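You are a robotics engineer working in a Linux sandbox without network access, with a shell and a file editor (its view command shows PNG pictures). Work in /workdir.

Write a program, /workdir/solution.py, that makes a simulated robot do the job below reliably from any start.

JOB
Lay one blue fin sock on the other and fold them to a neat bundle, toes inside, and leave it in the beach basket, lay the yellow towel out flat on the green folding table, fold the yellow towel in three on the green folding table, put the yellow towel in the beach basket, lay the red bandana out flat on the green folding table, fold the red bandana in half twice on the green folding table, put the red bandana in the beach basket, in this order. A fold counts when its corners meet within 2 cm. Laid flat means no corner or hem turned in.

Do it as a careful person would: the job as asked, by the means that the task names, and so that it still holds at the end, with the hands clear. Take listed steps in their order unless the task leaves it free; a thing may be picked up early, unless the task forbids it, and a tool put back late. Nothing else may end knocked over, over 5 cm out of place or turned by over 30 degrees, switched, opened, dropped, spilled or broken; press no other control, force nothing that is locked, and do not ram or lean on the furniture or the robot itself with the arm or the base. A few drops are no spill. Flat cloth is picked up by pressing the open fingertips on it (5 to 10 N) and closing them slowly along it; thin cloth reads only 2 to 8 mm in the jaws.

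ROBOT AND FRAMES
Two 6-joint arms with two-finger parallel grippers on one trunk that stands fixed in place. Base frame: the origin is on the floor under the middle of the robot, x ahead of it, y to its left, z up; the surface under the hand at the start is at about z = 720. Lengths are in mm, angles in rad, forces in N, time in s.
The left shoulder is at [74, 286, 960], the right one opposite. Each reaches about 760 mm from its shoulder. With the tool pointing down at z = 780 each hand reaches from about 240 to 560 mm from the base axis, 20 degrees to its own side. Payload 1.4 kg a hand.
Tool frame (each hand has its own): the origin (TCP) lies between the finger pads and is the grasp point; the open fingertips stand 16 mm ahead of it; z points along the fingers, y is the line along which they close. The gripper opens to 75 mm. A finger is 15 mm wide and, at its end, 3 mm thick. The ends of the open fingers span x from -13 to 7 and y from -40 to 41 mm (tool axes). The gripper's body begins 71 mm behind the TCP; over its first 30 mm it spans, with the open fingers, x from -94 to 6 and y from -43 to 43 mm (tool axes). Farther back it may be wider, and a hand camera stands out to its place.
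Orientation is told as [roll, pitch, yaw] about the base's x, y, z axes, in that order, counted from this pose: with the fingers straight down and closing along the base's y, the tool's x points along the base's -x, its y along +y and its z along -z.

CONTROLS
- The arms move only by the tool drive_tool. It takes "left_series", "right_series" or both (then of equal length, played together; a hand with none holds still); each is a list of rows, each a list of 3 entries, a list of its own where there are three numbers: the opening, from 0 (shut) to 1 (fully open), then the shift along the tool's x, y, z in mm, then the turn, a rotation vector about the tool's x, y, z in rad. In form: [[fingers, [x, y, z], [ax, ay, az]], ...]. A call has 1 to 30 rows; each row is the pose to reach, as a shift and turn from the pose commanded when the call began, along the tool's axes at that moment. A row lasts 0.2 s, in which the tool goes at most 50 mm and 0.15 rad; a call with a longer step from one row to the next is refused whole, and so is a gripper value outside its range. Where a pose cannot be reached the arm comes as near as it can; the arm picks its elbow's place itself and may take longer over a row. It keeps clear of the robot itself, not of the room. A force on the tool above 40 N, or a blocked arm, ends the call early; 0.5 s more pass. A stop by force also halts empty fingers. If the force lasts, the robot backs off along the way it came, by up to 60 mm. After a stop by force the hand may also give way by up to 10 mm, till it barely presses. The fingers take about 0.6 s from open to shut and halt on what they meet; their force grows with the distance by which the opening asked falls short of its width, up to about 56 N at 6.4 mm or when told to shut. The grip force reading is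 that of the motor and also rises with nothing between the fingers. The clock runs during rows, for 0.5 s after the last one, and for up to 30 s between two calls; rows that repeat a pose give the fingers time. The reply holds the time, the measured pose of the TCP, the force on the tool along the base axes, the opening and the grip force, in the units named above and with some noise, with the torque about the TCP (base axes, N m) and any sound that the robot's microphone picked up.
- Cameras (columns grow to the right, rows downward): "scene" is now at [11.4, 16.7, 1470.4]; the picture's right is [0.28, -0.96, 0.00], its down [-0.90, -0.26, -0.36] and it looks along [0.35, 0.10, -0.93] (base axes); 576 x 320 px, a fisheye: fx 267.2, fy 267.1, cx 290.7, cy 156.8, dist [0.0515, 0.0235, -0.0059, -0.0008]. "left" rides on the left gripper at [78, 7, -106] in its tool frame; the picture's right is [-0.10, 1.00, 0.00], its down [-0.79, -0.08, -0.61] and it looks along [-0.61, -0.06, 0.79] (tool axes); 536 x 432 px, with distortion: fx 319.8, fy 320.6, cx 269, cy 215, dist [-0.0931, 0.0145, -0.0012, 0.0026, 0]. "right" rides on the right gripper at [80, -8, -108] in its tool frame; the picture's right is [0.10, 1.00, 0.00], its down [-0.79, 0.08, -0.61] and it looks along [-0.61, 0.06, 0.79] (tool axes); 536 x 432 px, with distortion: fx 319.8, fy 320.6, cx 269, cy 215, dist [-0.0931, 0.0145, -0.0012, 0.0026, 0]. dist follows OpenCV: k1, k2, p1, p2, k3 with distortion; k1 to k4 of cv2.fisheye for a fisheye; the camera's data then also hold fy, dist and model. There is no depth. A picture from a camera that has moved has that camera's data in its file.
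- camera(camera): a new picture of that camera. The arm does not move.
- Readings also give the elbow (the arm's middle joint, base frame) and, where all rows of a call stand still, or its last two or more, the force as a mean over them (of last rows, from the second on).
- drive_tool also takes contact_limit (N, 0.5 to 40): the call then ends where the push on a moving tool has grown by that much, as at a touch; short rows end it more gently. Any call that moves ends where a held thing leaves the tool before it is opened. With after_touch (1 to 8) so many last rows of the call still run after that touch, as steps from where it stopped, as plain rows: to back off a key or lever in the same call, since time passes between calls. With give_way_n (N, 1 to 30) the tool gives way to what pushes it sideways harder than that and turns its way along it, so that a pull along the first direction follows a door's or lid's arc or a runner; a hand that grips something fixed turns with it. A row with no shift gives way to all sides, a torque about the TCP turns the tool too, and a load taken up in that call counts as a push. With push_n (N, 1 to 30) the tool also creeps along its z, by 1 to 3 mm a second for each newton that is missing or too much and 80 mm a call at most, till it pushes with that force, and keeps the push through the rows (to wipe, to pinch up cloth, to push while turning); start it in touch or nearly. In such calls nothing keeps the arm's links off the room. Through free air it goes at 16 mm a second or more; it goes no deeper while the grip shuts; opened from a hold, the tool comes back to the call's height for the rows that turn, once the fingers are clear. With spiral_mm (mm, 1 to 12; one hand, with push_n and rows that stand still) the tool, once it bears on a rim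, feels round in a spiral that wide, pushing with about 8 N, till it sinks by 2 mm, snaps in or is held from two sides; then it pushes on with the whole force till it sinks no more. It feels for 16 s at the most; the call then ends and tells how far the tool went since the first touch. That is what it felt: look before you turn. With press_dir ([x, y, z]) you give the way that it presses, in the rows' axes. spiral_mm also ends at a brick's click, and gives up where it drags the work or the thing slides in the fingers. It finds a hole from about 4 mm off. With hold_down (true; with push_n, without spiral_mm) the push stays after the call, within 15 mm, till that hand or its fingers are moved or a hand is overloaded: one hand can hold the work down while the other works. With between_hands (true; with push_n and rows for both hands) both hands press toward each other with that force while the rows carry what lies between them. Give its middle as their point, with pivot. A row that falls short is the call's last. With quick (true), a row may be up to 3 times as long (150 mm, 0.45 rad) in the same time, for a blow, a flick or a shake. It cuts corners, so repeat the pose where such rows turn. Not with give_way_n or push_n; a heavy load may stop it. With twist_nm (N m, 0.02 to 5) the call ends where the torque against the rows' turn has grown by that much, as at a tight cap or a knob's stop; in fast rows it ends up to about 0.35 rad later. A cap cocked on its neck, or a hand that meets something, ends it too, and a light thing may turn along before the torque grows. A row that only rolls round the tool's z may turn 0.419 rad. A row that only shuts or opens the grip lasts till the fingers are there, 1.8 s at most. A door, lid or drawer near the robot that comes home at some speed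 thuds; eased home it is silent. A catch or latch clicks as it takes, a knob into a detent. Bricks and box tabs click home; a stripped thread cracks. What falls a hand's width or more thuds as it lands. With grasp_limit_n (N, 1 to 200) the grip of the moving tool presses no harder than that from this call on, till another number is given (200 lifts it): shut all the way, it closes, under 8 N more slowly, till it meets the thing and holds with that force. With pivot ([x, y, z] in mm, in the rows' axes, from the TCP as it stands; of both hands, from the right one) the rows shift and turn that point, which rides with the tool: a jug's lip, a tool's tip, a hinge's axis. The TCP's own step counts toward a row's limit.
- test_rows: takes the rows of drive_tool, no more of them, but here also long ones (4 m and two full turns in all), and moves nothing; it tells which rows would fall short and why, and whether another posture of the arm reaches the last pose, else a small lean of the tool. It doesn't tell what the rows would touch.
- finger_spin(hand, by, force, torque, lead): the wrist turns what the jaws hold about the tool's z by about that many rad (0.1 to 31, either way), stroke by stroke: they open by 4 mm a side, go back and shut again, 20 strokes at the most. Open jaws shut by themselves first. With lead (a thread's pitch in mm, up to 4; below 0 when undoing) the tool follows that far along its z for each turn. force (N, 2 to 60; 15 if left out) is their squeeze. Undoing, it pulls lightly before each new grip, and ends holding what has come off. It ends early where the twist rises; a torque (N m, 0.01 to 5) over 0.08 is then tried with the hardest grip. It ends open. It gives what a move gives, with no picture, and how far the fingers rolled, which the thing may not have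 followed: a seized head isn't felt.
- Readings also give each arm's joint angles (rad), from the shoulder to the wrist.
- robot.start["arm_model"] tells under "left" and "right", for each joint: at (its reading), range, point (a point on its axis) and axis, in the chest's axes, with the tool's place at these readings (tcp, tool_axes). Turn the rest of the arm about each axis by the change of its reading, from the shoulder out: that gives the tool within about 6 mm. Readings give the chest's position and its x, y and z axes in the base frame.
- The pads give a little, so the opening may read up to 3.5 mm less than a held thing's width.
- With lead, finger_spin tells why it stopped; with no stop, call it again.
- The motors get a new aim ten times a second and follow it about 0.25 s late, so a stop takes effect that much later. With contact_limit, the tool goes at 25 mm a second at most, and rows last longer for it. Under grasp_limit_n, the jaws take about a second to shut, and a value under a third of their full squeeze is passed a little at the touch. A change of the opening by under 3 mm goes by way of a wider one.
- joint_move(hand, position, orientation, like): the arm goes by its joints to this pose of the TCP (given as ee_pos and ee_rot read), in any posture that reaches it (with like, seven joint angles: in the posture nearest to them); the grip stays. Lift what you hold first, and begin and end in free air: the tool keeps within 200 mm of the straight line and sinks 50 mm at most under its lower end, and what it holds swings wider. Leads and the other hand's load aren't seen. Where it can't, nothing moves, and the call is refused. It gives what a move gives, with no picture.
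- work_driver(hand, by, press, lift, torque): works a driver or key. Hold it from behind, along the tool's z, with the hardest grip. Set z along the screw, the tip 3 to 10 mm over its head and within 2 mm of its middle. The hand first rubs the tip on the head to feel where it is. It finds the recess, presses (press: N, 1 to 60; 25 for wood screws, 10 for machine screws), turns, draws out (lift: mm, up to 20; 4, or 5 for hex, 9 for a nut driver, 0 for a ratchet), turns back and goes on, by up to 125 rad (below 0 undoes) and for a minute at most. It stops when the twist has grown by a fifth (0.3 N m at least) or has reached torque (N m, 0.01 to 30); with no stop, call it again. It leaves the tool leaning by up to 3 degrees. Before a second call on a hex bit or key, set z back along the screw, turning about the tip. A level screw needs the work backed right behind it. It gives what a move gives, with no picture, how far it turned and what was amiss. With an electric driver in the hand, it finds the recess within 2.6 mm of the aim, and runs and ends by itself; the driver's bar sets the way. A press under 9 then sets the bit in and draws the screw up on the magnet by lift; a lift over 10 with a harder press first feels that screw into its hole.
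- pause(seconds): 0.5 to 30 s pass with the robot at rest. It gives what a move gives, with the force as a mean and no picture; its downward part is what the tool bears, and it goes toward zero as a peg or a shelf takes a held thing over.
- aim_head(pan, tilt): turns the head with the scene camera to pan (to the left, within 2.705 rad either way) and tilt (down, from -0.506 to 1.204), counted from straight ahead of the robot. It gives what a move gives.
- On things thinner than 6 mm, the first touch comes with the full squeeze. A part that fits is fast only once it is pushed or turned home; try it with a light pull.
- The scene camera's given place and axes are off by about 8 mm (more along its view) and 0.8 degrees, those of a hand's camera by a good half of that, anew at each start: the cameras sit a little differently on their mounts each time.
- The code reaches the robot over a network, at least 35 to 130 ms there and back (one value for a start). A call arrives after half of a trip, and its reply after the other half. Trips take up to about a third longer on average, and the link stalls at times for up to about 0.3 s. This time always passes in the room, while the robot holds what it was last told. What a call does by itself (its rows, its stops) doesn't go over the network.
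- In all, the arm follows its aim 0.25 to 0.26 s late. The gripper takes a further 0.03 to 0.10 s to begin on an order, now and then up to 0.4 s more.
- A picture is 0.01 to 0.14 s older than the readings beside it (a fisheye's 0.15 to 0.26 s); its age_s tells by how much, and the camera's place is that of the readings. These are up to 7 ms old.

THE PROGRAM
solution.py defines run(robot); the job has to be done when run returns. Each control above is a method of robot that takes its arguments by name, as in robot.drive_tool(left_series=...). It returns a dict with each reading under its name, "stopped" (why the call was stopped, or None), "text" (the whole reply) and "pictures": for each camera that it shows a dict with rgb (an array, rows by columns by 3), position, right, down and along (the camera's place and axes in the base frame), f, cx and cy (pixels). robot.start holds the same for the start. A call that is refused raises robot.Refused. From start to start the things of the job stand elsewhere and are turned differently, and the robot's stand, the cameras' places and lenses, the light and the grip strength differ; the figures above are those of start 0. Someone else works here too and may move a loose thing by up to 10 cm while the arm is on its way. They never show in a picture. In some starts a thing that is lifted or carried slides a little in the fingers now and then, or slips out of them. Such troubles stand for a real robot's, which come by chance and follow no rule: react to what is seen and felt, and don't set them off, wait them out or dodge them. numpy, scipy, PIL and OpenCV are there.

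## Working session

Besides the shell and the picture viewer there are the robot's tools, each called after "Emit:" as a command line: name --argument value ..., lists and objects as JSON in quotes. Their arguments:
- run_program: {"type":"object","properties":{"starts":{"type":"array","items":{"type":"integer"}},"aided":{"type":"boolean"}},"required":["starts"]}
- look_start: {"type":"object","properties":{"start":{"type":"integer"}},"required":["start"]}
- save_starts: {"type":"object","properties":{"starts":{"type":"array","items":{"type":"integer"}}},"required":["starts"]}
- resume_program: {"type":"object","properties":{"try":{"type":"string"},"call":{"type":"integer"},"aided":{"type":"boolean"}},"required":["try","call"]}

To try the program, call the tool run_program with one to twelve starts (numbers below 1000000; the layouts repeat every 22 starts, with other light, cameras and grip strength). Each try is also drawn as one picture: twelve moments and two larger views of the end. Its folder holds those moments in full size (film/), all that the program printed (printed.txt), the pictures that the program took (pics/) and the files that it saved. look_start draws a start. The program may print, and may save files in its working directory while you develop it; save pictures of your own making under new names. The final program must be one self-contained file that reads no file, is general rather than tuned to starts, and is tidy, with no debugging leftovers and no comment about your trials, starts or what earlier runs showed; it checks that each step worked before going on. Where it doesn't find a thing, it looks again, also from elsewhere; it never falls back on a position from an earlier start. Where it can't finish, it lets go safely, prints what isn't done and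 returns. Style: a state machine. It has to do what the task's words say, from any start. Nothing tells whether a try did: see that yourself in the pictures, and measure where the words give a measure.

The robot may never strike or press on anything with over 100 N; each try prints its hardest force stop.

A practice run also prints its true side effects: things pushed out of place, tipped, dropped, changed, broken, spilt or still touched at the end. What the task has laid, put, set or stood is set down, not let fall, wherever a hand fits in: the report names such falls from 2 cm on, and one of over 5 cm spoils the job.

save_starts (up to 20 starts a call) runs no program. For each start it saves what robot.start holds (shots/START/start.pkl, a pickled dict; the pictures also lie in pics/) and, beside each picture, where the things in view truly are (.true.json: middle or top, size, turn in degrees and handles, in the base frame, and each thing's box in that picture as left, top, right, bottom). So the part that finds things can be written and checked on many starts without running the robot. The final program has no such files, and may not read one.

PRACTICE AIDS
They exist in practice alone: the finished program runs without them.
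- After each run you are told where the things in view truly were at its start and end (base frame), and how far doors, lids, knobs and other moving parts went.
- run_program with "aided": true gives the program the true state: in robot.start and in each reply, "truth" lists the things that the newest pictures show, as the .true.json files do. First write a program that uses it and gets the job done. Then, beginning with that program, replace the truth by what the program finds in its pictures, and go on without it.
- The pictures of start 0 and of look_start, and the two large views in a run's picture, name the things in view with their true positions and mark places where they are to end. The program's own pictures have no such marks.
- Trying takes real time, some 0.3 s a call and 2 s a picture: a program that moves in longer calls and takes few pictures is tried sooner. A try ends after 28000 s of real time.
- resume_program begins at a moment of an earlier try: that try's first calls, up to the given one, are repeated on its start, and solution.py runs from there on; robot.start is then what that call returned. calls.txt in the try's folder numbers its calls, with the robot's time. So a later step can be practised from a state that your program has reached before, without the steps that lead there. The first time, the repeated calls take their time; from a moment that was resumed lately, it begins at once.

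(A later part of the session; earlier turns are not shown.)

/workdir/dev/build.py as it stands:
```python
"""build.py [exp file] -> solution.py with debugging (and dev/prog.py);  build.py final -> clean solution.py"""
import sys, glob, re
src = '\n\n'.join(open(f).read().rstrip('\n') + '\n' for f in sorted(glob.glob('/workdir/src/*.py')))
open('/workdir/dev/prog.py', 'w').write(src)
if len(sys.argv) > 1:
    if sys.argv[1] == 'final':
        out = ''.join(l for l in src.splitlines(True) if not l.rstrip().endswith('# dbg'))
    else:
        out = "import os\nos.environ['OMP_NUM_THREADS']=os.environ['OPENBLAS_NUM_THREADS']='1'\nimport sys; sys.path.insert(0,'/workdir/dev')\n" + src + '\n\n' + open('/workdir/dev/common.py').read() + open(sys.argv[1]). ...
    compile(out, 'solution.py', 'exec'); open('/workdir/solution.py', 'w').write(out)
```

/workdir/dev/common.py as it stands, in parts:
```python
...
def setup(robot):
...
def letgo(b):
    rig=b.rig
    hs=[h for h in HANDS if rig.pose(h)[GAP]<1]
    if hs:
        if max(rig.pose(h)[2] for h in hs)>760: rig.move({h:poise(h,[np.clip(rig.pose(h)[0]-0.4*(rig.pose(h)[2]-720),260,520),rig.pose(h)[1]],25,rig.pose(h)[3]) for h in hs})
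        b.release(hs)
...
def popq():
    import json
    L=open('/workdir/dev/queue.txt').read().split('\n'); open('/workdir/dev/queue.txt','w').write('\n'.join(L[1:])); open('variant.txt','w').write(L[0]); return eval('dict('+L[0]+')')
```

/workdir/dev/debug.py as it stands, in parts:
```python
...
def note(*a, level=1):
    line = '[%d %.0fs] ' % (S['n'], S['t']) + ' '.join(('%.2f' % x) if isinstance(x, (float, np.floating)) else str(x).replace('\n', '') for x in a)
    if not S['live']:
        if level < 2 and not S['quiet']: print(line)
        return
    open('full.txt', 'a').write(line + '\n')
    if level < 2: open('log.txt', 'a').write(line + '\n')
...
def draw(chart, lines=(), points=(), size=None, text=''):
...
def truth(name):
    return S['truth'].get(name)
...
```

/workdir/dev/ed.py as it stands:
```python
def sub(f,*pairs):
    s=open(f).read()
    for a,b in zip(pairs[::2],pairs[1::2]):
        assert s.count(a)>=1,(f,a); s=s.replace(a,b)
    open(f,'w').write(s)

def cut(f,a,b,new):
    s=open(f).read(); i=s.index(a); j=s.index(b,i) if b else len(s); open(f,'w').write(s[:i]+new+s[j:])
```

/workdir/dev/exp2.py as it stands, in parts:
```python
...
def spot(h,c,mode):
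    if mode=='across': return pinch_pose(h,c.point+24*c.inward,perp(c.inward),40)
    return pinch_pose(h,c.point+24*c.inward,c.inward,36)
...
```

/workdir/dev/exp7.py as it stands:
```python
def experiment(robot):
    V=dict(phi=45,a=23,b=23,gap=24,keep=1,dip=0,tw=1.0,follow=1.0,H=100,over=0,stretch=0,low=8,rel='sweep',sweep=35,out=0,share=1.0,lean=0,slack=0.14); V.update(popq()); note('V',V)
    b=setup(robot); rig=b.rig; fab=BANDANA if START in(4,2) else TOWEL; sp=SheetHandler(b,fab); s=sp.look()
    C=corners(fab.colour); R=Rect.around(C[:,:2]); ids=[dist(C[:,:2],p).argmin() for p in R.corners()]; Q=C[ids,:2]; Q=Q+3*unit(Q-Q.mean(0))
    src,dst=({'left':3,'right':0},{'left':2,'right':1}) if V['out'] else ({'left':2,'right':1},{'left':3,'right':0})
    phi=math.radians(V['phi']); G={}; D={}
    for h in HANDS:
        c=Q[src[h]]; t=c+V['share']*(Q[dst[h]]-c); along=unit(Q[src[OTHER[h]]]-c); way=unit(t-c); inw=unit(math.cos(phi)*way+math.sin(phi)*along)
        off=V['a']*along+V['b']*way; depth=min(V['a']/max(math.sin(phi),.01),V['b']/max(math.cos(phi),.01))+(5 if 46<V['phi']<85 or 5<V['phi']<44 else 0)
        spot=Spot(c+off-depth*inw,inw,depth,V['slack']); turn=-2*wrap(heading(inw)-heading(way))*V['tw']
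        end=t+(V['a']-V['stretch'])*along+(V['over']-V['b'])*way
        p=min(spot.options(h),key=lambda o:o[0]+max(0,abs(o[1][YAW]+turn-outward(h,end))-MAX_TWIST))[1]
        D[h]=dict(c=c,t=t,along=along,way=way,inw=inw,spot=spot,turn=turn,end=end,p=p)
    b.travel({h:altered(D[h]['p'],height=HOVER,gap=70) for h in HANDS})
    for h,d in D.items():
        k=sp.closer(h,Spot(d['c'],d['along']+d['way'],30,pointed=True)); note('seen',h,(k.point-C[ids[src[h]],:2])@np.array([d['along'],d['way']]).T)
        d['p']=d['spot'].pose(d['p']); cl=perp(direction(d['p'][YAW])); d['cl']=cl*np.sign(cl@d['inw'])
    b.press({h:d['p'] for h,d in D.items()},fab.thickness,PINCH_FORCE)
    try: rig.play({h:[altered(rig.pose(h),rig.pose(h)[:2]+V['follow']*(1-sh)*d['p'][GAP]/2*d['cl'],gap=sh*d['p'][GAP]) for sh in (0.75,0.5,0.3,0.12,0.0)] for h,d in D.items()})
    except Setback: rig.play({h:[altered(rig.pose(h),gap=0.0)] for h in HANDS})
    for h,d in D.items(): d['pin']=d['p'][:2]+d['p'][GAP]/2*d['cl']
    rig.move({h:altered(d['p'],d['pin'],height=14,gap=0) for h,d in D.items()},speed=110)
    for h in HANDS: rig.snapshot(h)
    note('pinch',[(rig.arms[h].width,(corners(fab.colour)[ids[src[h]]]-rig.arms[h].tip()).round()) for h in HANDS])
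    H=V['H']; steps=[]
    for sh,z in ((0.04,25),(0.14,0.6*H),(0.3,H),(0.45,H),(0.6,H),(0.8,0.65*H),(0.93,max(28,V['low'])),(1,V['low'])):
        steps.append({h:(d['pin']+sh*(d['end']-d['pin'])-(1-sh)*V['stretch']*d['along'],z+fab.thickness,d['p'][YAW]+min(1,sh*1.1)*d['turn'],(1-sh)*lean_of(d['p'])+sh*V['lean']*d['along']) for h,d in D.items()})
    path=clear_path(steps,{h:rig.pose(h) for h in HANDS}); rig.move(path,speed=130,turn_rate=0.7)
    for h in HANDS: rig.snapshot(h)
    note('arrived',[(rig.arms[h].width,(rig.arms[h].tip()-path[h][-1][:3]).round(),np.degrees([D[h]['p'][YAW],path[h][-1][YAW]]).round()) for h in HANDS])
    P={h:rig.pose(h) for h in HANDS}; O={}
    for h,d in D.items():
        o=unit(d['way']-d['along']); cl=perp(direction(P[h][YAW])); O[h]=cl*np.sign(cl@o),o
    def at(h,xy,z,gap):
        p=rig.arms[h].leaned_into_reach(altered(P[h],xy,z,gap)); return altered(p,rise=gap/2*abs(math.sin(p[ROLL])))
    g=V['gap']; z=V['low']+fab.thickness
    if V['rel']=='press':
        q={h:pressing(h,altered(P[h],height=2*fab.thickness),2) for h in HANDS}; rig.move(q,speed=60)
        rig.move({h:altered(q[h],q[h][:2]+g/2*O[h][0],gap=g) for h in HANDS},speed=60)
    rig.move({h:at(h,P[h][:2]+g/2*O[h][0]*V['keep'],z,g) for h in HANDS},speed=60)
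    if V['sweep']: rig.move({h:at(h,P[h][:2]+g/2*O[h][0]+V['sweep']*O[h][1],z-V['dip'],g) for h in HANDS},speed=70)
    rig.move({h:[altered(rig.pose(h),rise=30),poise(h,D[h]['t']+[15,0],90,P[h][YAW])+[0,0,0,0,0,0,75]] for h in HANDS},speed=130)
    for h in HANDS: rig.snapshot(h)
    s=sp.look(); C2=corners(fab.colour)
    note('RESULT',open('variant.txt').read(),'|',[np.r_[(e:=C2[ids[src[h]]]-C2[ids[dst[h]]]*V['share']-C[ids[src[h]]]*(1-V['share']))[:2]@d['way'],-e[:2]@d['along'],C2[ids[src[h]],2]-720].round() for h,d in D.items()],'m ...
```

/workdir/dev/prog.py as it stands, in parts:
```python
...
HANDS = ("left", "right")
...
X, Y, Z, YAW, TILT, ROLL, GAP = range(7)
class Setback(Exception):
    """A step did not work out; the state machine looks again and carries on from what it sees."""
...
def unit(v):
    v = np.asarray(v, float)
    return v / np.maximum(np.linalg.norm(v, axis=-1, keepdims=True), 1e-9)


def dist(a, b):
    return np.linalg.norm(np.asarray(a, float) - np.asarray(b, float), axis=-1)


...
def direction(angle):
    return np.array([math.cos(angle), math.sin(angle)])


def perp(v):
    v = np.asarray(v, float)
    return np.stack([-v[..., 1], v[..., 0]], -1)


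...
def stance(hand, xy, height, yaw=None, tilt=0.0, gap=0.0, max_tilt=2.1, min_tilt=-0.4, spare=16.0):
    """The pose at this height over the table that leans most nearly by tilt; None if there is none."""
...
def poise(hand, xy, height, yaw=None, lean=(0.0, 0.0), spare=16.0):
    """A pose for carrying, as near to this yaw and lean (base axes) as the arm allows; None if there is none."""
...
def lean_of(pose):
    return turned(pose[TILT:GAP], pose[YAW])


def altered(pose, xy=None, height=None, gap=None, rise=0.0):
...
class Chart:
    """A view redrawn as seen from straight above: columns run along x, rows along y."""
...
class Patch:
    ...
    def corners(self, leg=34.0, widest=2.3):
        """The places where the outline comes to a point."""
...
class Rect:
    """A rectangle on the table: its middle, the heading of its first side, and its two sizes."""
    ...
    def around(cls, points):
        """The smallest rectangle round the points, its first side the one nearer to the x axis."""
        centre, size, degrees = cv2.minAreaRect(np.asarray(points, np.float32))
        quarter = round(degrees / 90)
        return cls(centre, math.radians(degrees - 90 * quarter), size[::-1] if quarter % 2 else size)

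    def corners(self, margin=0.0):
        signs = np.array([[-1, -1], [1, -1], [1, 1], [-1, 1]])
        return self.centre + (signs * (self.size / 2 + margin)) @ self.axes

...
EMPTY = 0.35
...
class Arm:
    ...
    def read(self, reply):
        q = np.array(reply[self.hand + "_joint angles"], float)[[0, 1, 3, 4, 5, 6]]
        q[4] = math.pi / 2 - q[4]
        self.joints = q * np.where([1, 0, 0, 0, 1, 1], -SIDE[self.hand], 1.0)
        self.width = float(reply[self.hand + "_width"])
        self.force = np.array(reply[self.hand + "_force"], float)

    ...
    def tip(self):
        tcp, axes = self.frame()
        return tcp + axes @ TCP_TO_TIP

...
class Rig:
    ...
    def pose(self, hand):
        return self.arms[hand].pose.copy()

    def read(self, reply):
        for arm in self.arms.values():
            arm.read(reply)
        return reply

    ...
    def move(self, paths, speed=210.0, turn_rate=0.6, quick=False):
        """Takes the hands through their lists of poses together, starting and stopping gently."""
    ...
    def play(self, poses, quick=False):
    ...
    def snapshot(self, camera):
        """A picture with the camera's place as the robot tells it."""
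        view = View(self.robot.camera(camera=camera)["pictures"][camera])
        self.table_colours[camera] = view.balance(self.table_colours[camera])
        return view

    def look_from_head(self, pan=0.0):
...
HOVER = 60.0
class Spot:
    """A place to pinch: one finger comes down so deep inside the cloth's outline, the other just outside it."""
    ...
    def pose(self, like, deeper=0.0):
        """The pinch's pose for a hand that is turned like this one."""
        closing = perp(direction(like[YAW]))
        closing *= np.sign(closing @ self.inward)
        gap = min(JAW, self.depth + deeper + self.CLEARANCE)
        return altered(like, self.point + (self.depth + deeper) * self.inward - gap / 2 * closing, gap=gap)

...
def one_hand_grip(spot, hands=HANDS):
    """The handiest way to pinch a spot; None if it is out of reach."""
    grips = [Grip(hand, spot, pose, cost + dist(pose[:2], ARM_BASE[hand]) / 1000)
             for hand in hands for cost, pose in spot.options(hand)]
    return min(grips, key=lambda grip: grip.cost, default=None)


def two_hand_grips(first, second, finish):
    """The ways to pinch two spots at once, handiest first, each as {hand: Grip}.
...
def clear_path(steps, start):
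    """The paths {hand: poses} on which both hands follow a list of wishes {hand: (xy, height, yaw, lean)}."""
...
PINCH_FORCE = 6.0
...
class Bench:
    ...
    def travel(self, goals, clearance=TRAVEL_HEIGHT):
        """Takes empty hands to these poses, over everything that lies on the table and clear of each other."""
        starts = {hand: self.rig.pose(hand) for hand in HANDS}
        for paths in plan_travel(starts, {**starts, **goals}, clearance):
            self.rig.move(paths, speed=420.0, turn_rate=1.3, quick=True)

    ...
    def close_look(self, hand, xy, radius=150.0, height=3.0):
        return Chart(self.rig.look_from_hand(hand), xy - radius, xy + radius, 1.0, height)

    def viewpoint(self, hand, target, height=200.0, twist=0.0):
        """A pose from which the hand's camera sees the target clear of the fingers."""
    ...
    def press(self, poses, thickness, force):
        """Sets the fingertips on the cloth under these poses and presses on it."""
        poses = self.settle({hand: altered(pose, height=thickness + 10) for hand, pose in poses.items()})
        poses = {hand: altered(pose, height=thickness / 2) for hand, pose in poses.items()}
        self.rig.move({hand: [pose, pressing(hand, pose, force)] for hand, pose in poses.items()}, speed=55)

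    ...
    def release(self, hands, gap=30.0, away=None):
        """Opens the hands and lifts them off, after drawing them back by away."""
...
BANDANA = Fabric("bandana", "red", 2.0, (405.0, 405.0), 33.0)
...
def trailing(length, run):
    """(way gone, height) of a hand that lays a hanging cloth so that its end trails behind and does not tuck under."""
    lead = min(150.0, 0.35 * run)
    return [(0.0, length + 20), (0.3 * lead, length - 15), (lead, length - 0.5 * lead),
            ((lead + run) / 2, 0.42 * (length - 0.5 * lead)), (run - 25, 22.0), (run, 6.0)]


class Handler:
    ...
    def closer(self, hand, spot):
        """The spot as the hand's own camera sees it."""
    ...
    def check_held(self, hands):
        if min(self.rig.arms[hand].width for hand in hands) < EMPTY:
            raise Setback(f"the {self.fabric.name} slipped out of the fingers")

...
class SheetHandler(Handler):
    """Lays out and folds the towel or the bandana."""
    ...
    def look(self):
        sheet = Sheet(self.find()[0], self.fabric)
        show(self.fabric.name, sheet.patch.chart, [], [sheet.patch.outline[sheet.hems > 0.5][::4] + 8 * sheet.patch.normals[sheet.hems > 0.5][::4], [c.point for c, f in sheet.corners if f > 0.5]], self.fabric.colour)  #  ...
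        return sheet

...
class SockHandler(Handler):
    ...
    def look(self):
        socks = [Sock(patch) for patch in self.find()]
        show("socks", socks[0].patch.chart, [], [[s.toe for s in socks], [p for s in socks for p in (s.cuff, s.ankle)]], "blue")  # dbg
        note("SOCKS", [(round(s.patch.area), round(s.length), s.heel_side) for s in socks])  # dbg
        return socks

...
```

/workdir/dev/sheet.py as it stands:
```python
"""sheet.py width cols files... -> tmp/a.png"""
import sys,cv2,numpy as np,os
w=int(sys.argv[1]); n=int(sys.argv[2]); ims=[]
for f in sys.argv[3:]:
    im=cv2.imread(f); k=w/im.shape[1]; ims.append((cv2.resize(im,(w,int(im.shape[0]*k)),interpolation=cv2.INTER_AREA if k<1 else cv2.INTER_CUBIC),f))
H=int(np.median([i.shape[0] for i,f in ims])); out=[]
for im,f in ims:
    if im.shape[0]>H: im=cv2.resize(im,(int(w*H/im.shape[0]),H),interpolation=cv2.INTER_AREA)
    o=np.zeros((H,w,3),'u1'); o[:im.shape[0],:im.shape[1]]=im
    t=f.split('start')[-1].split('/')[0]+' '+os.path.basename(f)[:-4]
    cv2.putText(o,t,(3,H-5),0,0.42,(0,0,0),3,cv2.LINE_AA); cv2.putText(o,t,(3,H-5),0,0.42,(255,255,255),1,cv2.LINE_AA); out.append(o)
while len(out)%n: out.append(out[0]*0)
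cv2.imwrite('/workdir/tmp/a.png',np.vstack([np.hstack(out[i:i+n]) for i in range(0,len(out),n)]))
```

View /workdir/tmp/a.png

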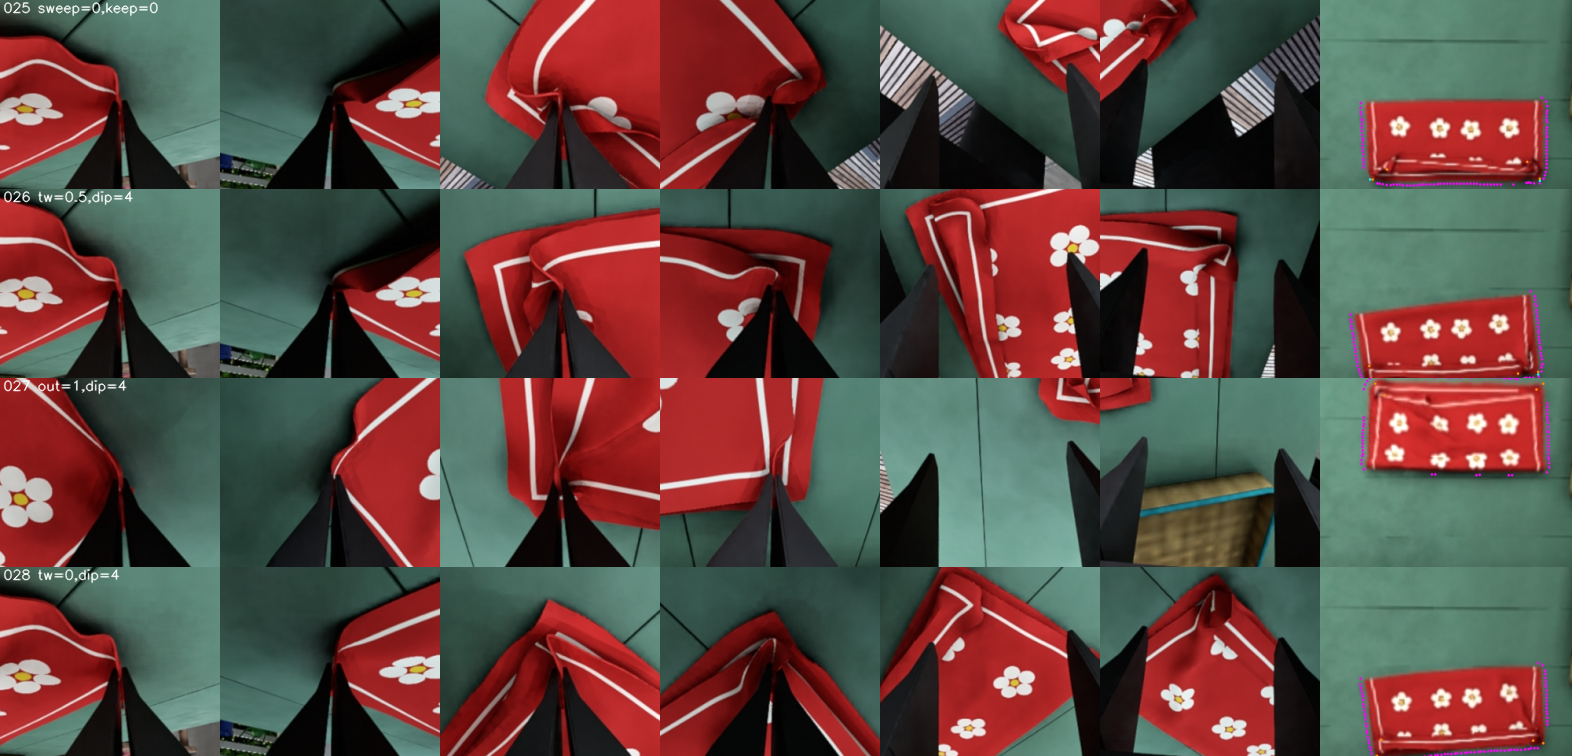

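```bash
cd /workdir && python3 - <<'E'
import sys; sys.path.insert(0,'dev')
from ed import *
s=open('dev/exp7.py').read()
s=s.replace("def experiment(robot):\n","def trial(b,line,last):\n").replace("V.update(popq()); note('V',V)","V.update(eval('dict('+line+')'))")
s=s.replace("b=setup(robot); rig=b.rig","rig=b.rig").replace("sp=SheetHandler(b,fab); s=sp.look()","sp=SheetHandler(b,fab); rig.snapshot('scene')")
s=s.replace("        k=sp.closer(h,Spot(d['c'],d['along']+d['way'],30,pointed=True)); note('seen',h,(k.point-C[ids[src[h]],:2])@np.array([d['along'],d['way']]).T)\n","")
s=s.replace("b.travel({h:altered(D[h]['p'],height=HOVER,gap=70) for h in HANDS})","b.travel({h:altered(D[h]['p'],height=40) for h in HANDS},clearance=60)")
s=s.replace("""    for h in HANDS: rig.snapshot(h)
    note('pinch',""","""    pics=[rig.snapshot(h).rgb for h in HANDS]
    note(line,'pinch',""")
s=s.replace("""    H=V['H']; steps=[]""","""    if min(rig.arms[h].width for h in HANDS)<EMPTY: b.release(HANDS); return
    H=V['H']; steps=[]; first={h:rig.pose(h) for h in HANDS}""")
s=s.replace("sh*V['lean']*d['along']","min(1,3*sh,V['unlean']*(1-sh)+(V['unlean']==0))*V['lean']*d['along']").replace("lean=0,","lean=0,unlean=0,t0=0,t1=0.9,").replace("min(1,sh*1.1)*d['turn']","np.clip((sh-V['t0'])/(V['t1']-V['t0']),0,1)*d['turn']")
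s=s.replace("""    for h in HANDS: rig.snapshot(h)
    note('arrived',""","""    pics+=[rig.snapshot(h).rgb for h in HANDS]; top=rig.snapshot('scene').rgb
    r=np.hstack([cv2.resize(p[50:290,130:410],(200,170),interpolation=cv2.INTER_AREA) for p in pics]+[cv2.resize(top[(100 if V['out'] else 170):(180 if V['out'] else 250),200:380],(400,170))])[...,::-1].copy(); cv2.putText(r,line,(3,12),0,0.45,(255,255,255),1,cv2.LINE_AA); cv2.imwrite('row%03d.png'%debug.S['n'],r)
    note('arrived',""")
s=s.replace("    P={h:rig.pose(h) for h in HANDS}; O={}","""    if not last:
        rig.move({h:path[h][-2::-1]+[altered(first[h],height=6)] for h in HANDS},speed=200,turn_rate=0.7); b.release(HANDS); return
    P={h:rig.pose(h) for h in HANDS}; O={}""").replace("open('variant.txt').read()","line")
s+='''def experiment(robot):
    b=setup(robot); b.rig.look_from_head(); L=open('/workdir/dev/queue.txt').read().split(); open('variant.txt','w').write(L[-1])
    for i,l in enumerate(L):
        try: trial(b,l,i==len(L)-1)
        except Setback as e: note('SETBACK',e); letgo(b)
'''
open('dev/exp8.py','w').write(s)
E
cat > dev/queue.txt <<'E'
phi=80,a=33,b=7,tw=0
phi=80,a=33,b=7,tw=0.5
phi=80,a=33,b=7,tw=0,stretch=8
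phi=80,a=33,b=7,tw=1,H=150
a=20,b=20,H=150,stretch=-15
lean=0.7,H=150
H=150,t1=0.35
H=150,t0=0.5,tw=0.6,stretch=12
phi=70,a=31,b=11,tw=0.5,H=130,sweep=25
E
python3 dev/build.py dev/exp8.py
```

```text
(no output)
```

Emit:
resume_program --try "021_start4" --call 112 --aided true

```text
start 4: the program ran to its end; ended at 308 s after 67 calls; force stops 0; side effects: none; picture: runs/029_start4/film.png
truly, at the start (base frame, mm): beach basket top [562.0, -427.0, 724.0], turned -94.0 degrees; blue fin sock middle [380.0, 26.0, 723.0], its own corners (two of the hem, then the upper outer ends) [[229.0, 134.0, 726.0], [343.0, -50.0, 722.0], [566.0, -33.0, 723.0], [556.0, 42.0, 726.0]], the middle of its top edge [359.0, 47.0, 722.0], 100% lying open; blue fin sock middle [375.0, -151.0, 723.0], its own corners (two of the hem, then the upper outer ends) [[254.0, -9.0, 726.0], [320.0, -215.0, 722.0], [541.0, -253.0, 723.0], [549.0, -178.0, 726.0]], the middle of its top edge [359.0, -125.0, 722.0], 100% lying open; yellow towel middle [327.0, 296.0, 741.0], its own corners [[275.0, 336.0, 723.0], [360.0, 420.0, 724.0], [409.0, 360.0, 731.0], [205.0, 237.0, 723.0]], 26% lying open; green folding table top [500.0, -40.0, 720.0], turned -90.0 degrees; red bandana middle [604.0, 299.0, 749.0], its own corners [[623.0, 312.0, 721.0], [528.0, 172.0, 731.0], [669.0, 329.0, 733.0], [685.0, 436.0, 721.0]], 15% lying open
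truly, at the end (base frame, mm): yellow towel middle [332.0, 473.0, 746.0], its own corners [[328.0, 457.0, 722.0], [332.0, 566.0, 721.0], [338.0, 540.0, 759.0], [275.0, 392.0, 723.0]], 21% lying open; green folding table top [500.0, -40.0, 720.0], turned -90.0 degrees; red bandana middle [472.0, 17.0, 723.0], its own corners [[291.0, 237.0, 721.0], [623.0, 109.0, 730.0], [654.0, -146.0, 721.0], [256.0, -168.0, 721.0]], 90% lying open; beach basket middle [562.0, -427.0, 740.0], turned -94.0 degrees
```

```bash
cd /workdir; dev/lg runs/029*/log.txt | grep -vE "anchor|seen| V |real"; python3 dev/sheet.py 1200 1 runs/029*/row*.png
```

```text
[14 223s] phi=80a=33b=7tw=0 pinch [1.9 [-1 0 1] 1.9 [-11 -4 -6]]
[18 228s] arrived [2.1 [3 -3 3] [-9 -9] 1.8 [4 2 -1] [11 11]]
[29 243s] phi=80a=33b=7tw=0.5 pinch [2.4 [-1 2 -4] 2.0 [1 -3 -3]]
[33 248s] arrived [2.4 [12 -19 3] [-9 -94] 1.9 [15 19 2] [11 94]]
[44 267s] phi=80a=33b=7tw=0stretch=8 pinch [3.9 [1 1 -6] 2.3 [-1 -5 -6]]
[48 272s] arrived [3.9 [10 -32 4] [-8 -8] 2.2 [21 36 -4] [13 13]]
[59 287s] phi=80a=33b=7tw=1H=150 pinch [4.0 [5 2 -7] 1.9 [0 -5 -5]]
[63 294s] arrived [4.1 [19 -39 6] [-7 -131] 1.9 [24 45 -3] [13 145]]
[67 308s] Traceback most recent call last: | File "solution.py" line 1816 in run | try: experimentrobot | | File "solution.py" line 1890 in experiment | try: trialbli==lenL-1 | | File "solution.py" line 1850 in trial | p=minspot.optionshkey=lambda o:o[0]+max0a
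```

View /workdir/tmp/a.png

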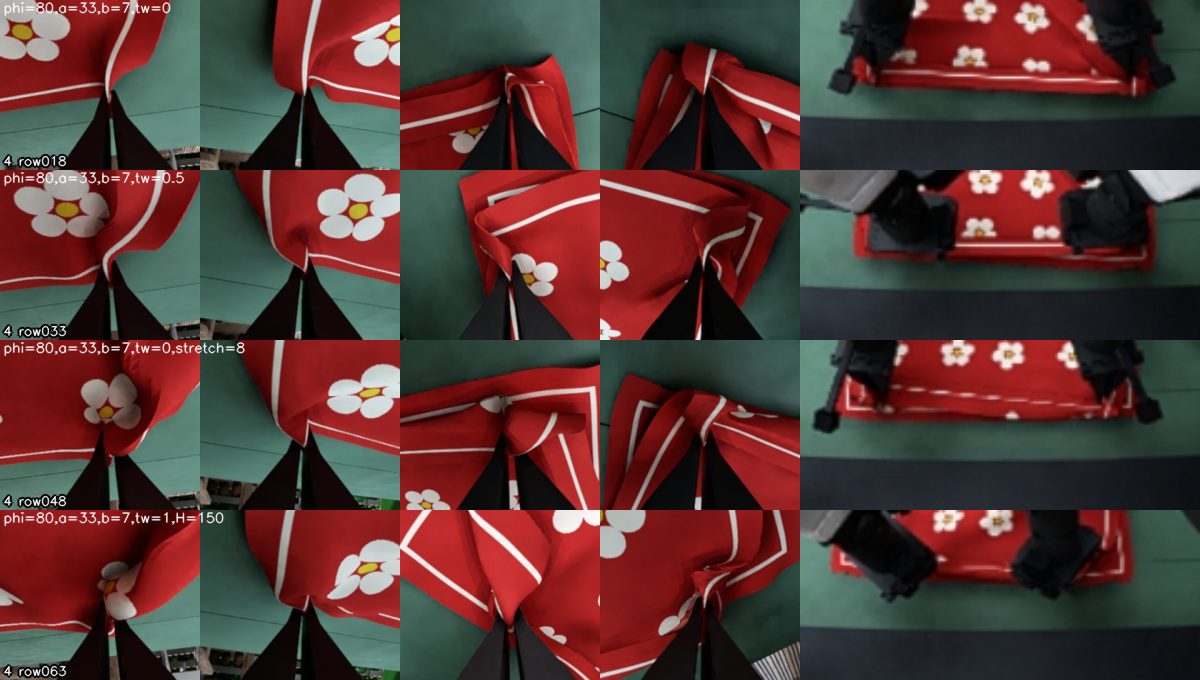

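```bash
cd /workdir && cat > dev/exp9.py <<'E'
def pinch2(b,grips,fab,follow):
    rig=b.rig; P={h:g.pose for h,g in grips.items()}; cl={}
    for h,g in grips.items(): c=perp(direction(g.pose[YAW])); cl[h]=c*np.sign(c@g.spot.inward)
    b.travel({h:altered(p,height=HOVER) for h,p in P.items()})
    b.press(P,fab.thickness,PINCH_FORCE)
    try: rig.play({h:[altered(rig.pose(h),rig.pose(h)[:2]+follow*(1-sh)*p[GAP]/2*cl[h],gap=sh*p[GAP]) for sh in (0.75,0.5,0.3,0.12,0.0)] for h,p in P.items()})
    except Setback: rig.play({h:[altered(rig.pose(h),gap=0.0)] for h in P})
    pin={h:p[:2]+p[GAP]/2*cl[h] for h,p in P.items()}
    rig.move({h:altered(p,pin[h],height=14,gap=0) for h,p in P.items()},speed=110)
    note('pinch',[(rig.arms[h].width,P[h][[0,1,3,4]]) for h in P]); return pin
def shots(b,hs=HANDS):
    for h in hs: PICS.append(b.rig.snapshot(h).rgb[20:330,60:480])
def top(sp,tag):
    s=sp.look(); c=s.patch.chart; k=Chart.__new__(Chart); t=debug.truth(sp.fabric.colour)[0]; C=np.array(t['own_corners']); note(tag,C,t['lies_open'],t['top_z'],Rect.around(s.patch.outline).size)
    h='left' if s.patch.centre[1]>0 else 'right'; b=sp.bench; b.travel({h:b.viewpoint(h,s.patch.centre,230)}); ch=b.close_look(h,s.patch.centre,250); PICS.append(debug.draw(ch,[],[None,None,C])[65:435,:,::-1]); return s
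PICS=[]
def flush():
    o=[cv2.resize(p,(315,232),interpolation=cv2.INTER_AREA) for p in PICS]; PICS.clear()
    while len(o)%5: o.append(o[0]*0)
    if o: cv2.imwrite('row%03d.png'%debug.S['n'],np.vstack([np.hstack(o[i:i+5]) for i in range(0,len(o),5)])[...,::-1])
def drape(sp,a,c,marks,V,bite):
    b=sp.bench; rig=b.rig; line=unit(c-a)
    for grips in two_hand_grips(Spot(a,line,bite,0.1),Spot(c,-line,bite,0.1),lambda l,r:[(l.point,0),(r.point,0)]):
        def steps(pin): return [{h:(pin[h]+off-V['stretch']*g.spot.inward*(z<30),z,g.pose[YAW],lean_of(g.pose)) for h,g in grips.items()} for off,z in marks]
        try: clear_path(steps({h:g.spot.point+bite*g.spot.inward for h,g in grips.items()}),{h:g.pose for h,g in grips.items()}); break
        except Setback as e: note(e)
    else: raise Setback('no plan')
    pin=pinch2(b,grips,sp.fabric,V['follow']); sp.check_held(HANDS)
    path=clear_path(steps(pin),{h:rig.pose(h) for h in HANDS}); k=int(np.argmax([z for o,z in marks]))+1
    rig.move({h:p[:k] for h,p in path.items()},speed=150); shots(b,['left'])
    rig.move({h:p[k:] for h,p in path.items()},speed=V['speed']); shots(b)
    note('arrived',[(rig.arms[h].width,(rig.arms[h].tip()-path[h][-1][:3]).round()) for h in HANDS])
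    rig.move({h:altered(rig.pose(h),rig.pose(h)[:2]-V['keep']*g.spot.inward,gap=50) for h,g in grips.items()},speed=70)
    if V['sweep']: rig.move({h:altered(rig.pose(h),rig.pose(h)[:2]-V['sweep']*g.spot.inward) for h,g in grips.items()},speed=70)
    rig.move({h:altered(rig.pose(h),rise=50) for h in HANDS},speed=120); shots(b,['left'])
def halve(sp,a,c,way,L,end,V,bite):
    mid=(a+c)/2; run=L+V['run']; start=end-run*way
    marks=[((start-mid)*s,z) for s,z in((0,60),(0.3,0.7*L),(0.7,L+10))]+[(start+al*way-mid,z+2) for al,z in trailing(L,run)]
    drape(sp,a,c,marks,V,bite)
def edge(P,p,inw):
    d=(P.outline-p); m=abs(d@perp(inw))<6; o=P.outline[m]; o=o[dist(o,p)<60]; return p+inw*np.median((o-p)@inw)
def experiment(robot):
    V=dict(follow=1.0,stretch=0,keep=10,sweep=0,speed=170,run=70,carry='crease'); V.update(popq())
    b=setup(robot); rig=b.rig; sp=SheetHandler(b,BANDANA)
    try:
        s=sp.look(); R=Rect.around(s.patch.outline); Q=R.corners(); ex,ey=R.axes
        halve(sp,edge(s.patch,(Q[2]+Q[3])/2,-ey),edge(s.patch,(Q[0]+Q[1])/2,ey),-ex,210,np.array([300,R.centre[1]]),V,30)
        s=top(sp,'FOLD1'); flush(); R=Rect.around(s.patch.outline); Q=R.corners(); ex,ey=R.axes
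        halve(sp,edge(s.patch,(Q[0]+Q[3])/2,ex),edge(s.patch,(Q[1]+Q[2])/2,-ex),-ey,210,np.array([R.centre[0],-130]),V,33)
        s=top(sp,'FOLD2'); flush(); R=Rect.around(s.patch.outline); Q=R.corners(); ex,ey=R.axes
        p,inw={'crease':((Q[0]+Q[1])/2,ey),'near':((Q[0]+Q[3])/2,ex),'hems':((Q[2]+Q[3])/2,-ey),'far':((Q[1]+Q[2])/2,-ex)}[V['carry']]
        g=one_hand_grip(Spot(edge(s.patch,p,inw),inw,36,0.1),['right']); h='right'; pin=pinch2(b,{h:g},BANDANA,0.5)[h]; L=180
        rig.move({h:[poise(h,pin+k*L*inw,z,g.pose[YAW]) for k,z in((0.2,80),(0.7,L+20),(1,L+60))]},speed=140)
        b.rig.move({'left':stance('left',pin+L*inw+[-60,260],190,-1.3,0.9,75)}); shots(b,['left'])
        rig.move({h:[poise(h,pin+(L-al)*inw,z+4,g.pose[YAW]) for al,z in trailing(L,L+40)]},speed=140); shots(b,[h]); b.release([h],gap=45); shots(b,[h]); top(sp,'CARRIED')
    finally: flush()
E
echo 'follow=1' > dev/queue.txt; python3 dev/build.py dev/exp9.py
```

```text
(no output)
```

Emit:
resume_program --try "021_start4" --call 112 --aided true

```text
start 4: the program ran to its end; ended at 222 s after 11 calls; force stops 0; side effects: none; picture: runs/030_start4/film.png
truly, at the start (base frame, mm): beach basket top [562.0, -427.0, 724.0], turned -94.0 degrees; blue fin sock middle [380.0, 26.0, 723.0], its own corners (two of the hem, then the upper outer ends) [[229.0, 134.0, 726.0], [343.0, -50.0, 722.0], [566.0, -33.0, 723.0], [556.0, 42.0, 726.0]], the middle of its top edge [359.0, 47.0, 722.0], 100% lying open; blue fin sock middle [375.0, -151.0, 723.0], its own corners (two of the hem, then the upper outer ends) [[254.0, -9.0, 726.0], [320.0, -215.0, 722.0], [541.0, -253.0, 723.0], [549.0, -178.0, 726.0]], the middle of its top edge [359.0, -125.0, 722.0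], 100% lying open; yellow towel middle [327.0, 296.0, 741.0], its own corners [[275.0, 336.0, 723.0], [360.0, 420.0, 724.0], [409.0, 360.0, 731.0], [205.0, 237.0, 723.0]], 26% lying open; green folding table top [500.0, -40.0, 720.0], turned -90.0 degrees; red bandana middle [604.0, 299.0, 749.0], its own corners [[623.0, 312.0, 721.0], [528.0, 172.0, 731.0], [669.0, 329.0, 733.0], [685.0, 436.0, 721.0]], 15% lying open
truly, at the end (base frame, mm): blue fin sock middle [504.0, -431.0, 753.0], its own corners (two of the hem, then the upper outer ends) [[525.0, -426.0, 756.0], [431.0, -460.0, 737.0], [556.0, -439.0, 738.0], [525.0, -466.0, 742.0]], the middle of its top edge [498.0, -430.0, 771.0], 48% lying open; yellow towel middle [332.0, 473.0, 746.0], its own corners [[328.0, 457.0, 722.0], [332.0, 566.0, 721.0], [338.0, 540.0, 759.0], [275.0, 392.0, 723.0]], 21% lying open; green folding table top [500.0, -40.0, 720.0], turned -90.0 degrees; red bandana middle [444.0, 1.0, 721.0], its own corners [[241.0, 202.0, 721.0], [641.0, 196.0, 721.0], [646.0, -205.0, 724.0], [237.0, -198.0, 722.0]], 98% lying open; beach basket middle [562.0, -427.0, 740.0], turned -94.0 degrees
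```

```bash
cd /workdir; W=700 dev/lg runs/030*/log.txt | grep -vE "anchor|seen| V "; python3 dev/sheet.py 1575 1 runs/030*/row*.png
```

```text
[11 222s] STOPPED stopped in row 3 right hand: the held thing left the tool; the commanded pose is now the measured one
[11 222s] 2 | rig.move{h:alteredppin[h]height=14gap=0 for hp in P.items}speed=110 | | File "solution.py" line 622 in move | self.play{hand: [poses[hand][i] for i in part] for hand in poses} quick | | File "solution.py" line 661 in play | raise Setbackf"a move fell short: {trouble}" | <run_path>.Setback: a move fell short: stopped in row 3 right hand: the held thing left the tool; the commanded pose is now the measured one | 
[11 222s] real 47.47[ WARN:0@0.006] global loadsave.cpp:275 findDecoder imread_('runs/030*/row*.png'): can't open/read file: check file path/integrity
Traceback (most recent call last):
  File "/workdir/dev/sheet.py", line 5, in <module>
    im=cv2.imread(f); k=w/im.shape[1]; ims.append((cv2.resize(im,(w,int(im.shape[0]*k)),interpolation=cv2.INTER_AREA if k<1 else cv2.INTER_CUBIC),f))
                          ^^^^^^^^
AttributeError: 'NoneType' object has no attribute 'shape'
```

View /workdir/tmp/a.png

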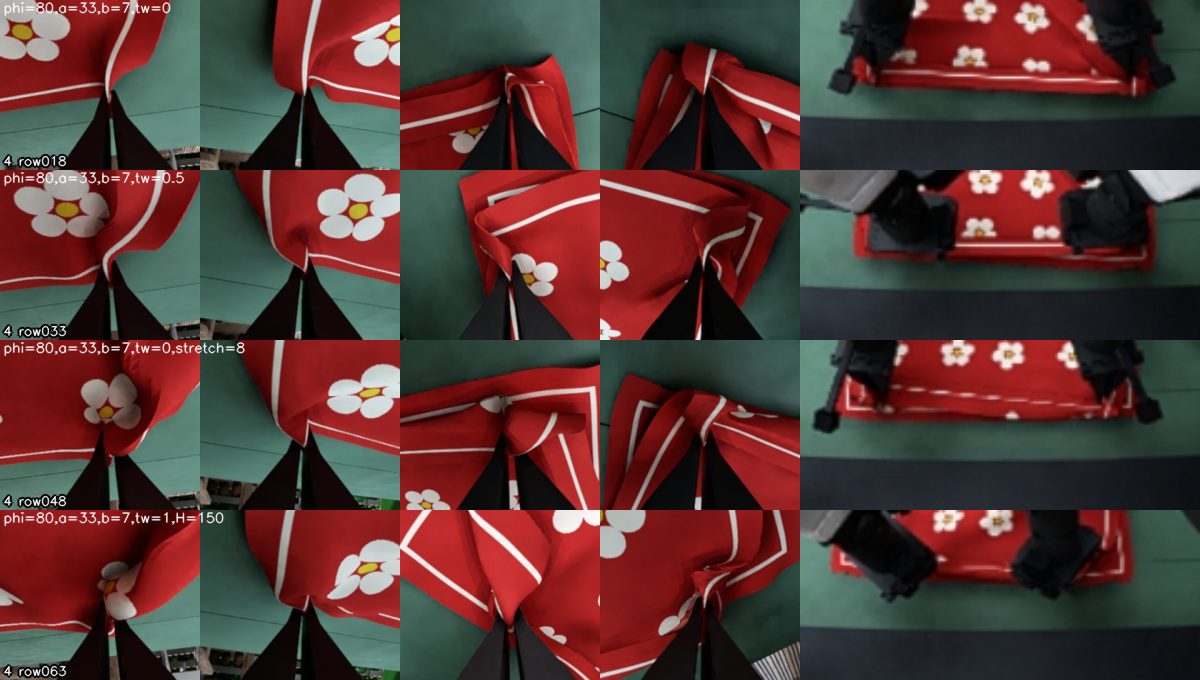

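```bash
cd /workdir && grep -E "^\[(9|10|11) " runs/030*/full.txt | W=130 dev/lg | head -8; python3 - <<'E'
import sys; sys.path.insert(0,'dev')
from ed import *
cut('dev/exp9.py','def pinch2','def shots','''def pinch2(b,grips,fab,follow):
    rig=b.rig; cl={}; pin={}; todo=list(grips)
    for h,g in grips.items(): c=perp(direction(g.pose[YAW])); cl[h]=c*np.sign(c@g.spot.inward)
    b.travel({h:altered(g.pose,height=HOVER) for h,g in grips.items()})
    for deeper in (0,10,20):
        P={h:grips[h].spot.pose(grips[h].pose,deeper) for h in todo}
        b.press(P,fab.thickness,PINCH_FORCE)
        try: rig.play({h:[altered(rig.pose(h),rig.pose(h)[:2]+follow*(1-sh)*p[GAP]/2*cl[h],gap=sh*p[GAP]) for sh in (0.75,0.5,0.3,0.12,0.0)] for h,p in P.items()})
        except Setback: rig.play({h:[altered(rig.pose(h),gap=0.0)] for h in P})
        w=[rig.arms[h].width for h in P]
        pin.update({h:p[:2]+p[GAP]/2*cl[h] for h,p in P.items()})
        try: rig.move({h:altered(p,pin[h],height=14,gap=0) for h,p in P.items()},speed=110)
        except Setback: pass
        note('pinch',deeper,w,[(rig.arms[h].width,P[h][[0,1,3,4]]) for h in P]); todo=[h for h in todo if rig.arms[h].width<EMPTY]
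        if not todo: break
    return pin
''')
sub('dev/exp9.py','V,30)',"V,V['bite'])",'V,33)',"V,V['bite'])",'V=dict(','V=dict(bite=40,')
E
echo 'follow=0.7' > dev/queue.txt; python3 dev/build.py dev/exp9.py
```

```text
[9 219s] l [438.38 207.74 705.27 -0.01 -0.03 0.01 42 ] off [8 -3 16] F [-0.5 1.7 6.9] w 42.70
[9 219s] r [432.44 -205.07 705.68 -0.01 -0.03 -0.01 42 ] off [7 4 12] F [1.2 -0.3 9.1] w 41.70
[10 221s] l [438.13 186.75 705.27 -0.01 -0.03 0.01 0 ] off [5 3 16] F [0 0.4 5.7] w 0.00
[10 221s] r [432.69 -184.08 705.68 -0.01 -0.03 -0.01 0 ] off [5 -3 14] F [-0.4 -1.4 6.5] w 0.00
[11 222s] STOPPED stopped in row 3 right hand: the held thing left the tool; the commanded pose is now the measured one
[11 222s] l [447.29 184.06 734 -0.01 0 -0 0 ] off [-6 4 -11] F [-0.1 0.3 0.2] w 0.00
[11 222s] r [443 -179.91 734 -0.01 0 0 0 ] off [-4 -3 -7] F [0.2 0 1.1] w 0.00
[11 222s] 2 | rig.move{h:alteredppin[h]height=14gap=0 for hp in P.items}speed=110 | | File "solution.py" line 622 in move | self.p
```

Emit:
resume_program --try "021_start4" --call 112 --aided true

```text
start 4: the program ran to its end; ended at 295 s after 61 calls; force stops 0; side effects: none; picture: runs/031_start4/film.png
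truly, at the start (base frame, mm): beach basket top [562.0, -427.0, 724.0], turned -94.0 degrees; blue fin sock middle [380.0, 26.0, 723.0], its own corners (two of the hem, then the upper outer ends) [[229.0, 134.0, 726.0], [343.0, -50.0, 722.0], [566.0, -33.0, 723.0], [556.0, 42.0, 726.0]], the middle of its top edge [359.0, 47.0, 722.0], 100% lying open; blue fin sock middle [375.0, -151.0, 723.0], its own corners (two of the hem, then the upper outer ends) [[254.0, -9.0, 726.0], [320.0, -215.0, 722.0], [541.0, -253.0, 723.0], [549.0, -178.0, 726.0]], the middle of its top edge [359.0, -125.0, 722.0], 100% lying open; yellow towel middle [327.0, 296.0, 741.0], its own corners [[275.0, 336.0, 723.0], [360.0, 420.0, 724.0], [409.0, 360.0, 731.0], [205.0, 237.0, 723.0]], 26% lying open; green folding table top [500.0, -40.0, 720.0], turned -90.0 degrees; red bandana middle [604.0, 299.0, 749.0], its own corners [[623.0, 312.0, 721.0], [528.0, 172.0, 731.0], [669.0, 329.0, 733.0], [685.0, 436.0, 721.0]], 15% lying open
truly, at the end (base frame, mm): blue fin sock middle [504.0, -431.0, 753.0], its own corners (two of the hem, then the upper outer ends) [[525.0, -426.0, 756.0], [431.0, -460.0, 737.0], [556.0, -439.0, 738.0], [525.0, -466.0, 742.0]], the middle of its top edge [498.0, -430.0, 771.0], 48% lying open; yellow towel middle [332.0, 473.0, 746.0], its own corners [[328.0, 457.0, 722.0], [332.0, 566.0, 721.0], [338.0, 540.0, 759.0], [275.0, 392.0, 723.0]], 21% lying open; green folding table top [500.0, -40.0, 720.0], turned -90.0 degrees; red bandana middle [350.0, -55.0, 736.0], its own corners [[407.0, 82.0, 721.0], [512.0, 13.0, 721.0], [472.0, -60.0, 744.0], [335.0, -20.0, 721.0]], 26% lying open
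```

```bash
cd /workdir; W=700 dev/lg runs/031*/log.txt | grep -vE "anchor|seen| V "; python3 dev/sheet.py 1575 1 runs/031*/row*.png
```

```text
[11 222s] pinch 0 [2.1 2.0] [2.1 [447.47 200.17 -0.01 0 ] 2.0 [442.81 -195.91 -0.01 0 ]]
[16 229s] arrived [2.3 [1 -0 -1] 2.0 [2 1 -1]]
[22 235s] FOLD1 [[374 177 721] [497 190 721] [491 -215 725] [442 -213 721]] 0.50 751.00 [234.8 420.98]
[29 247s] pinch 0 [2.2 2.1] [2.2 [310.89 1.31 -1.62 0.4 ] 2.1 [497.01 -7.45 1.52 0.3 ]]
[34 254s] arrived [2.2 [0 2 -1] 2.1 [-2 1 -3]]
[41 264s] FOLD2 [[387 131 721] [492 52 721] [482 -40 721] [318 33 721]] 0.35 753.00 [291.17 293.17]
[48 275s] pinch 0 [1.7] [1.7 [292.4  -142.98 -0.63 0 ]]
[59 293s] CARRIED [[407 82 721] [512 13 721] [472 -60 744] [335 -20 721]] 0.26 770.00 [240.41 276.95]
[61 295s] real 399.81
```

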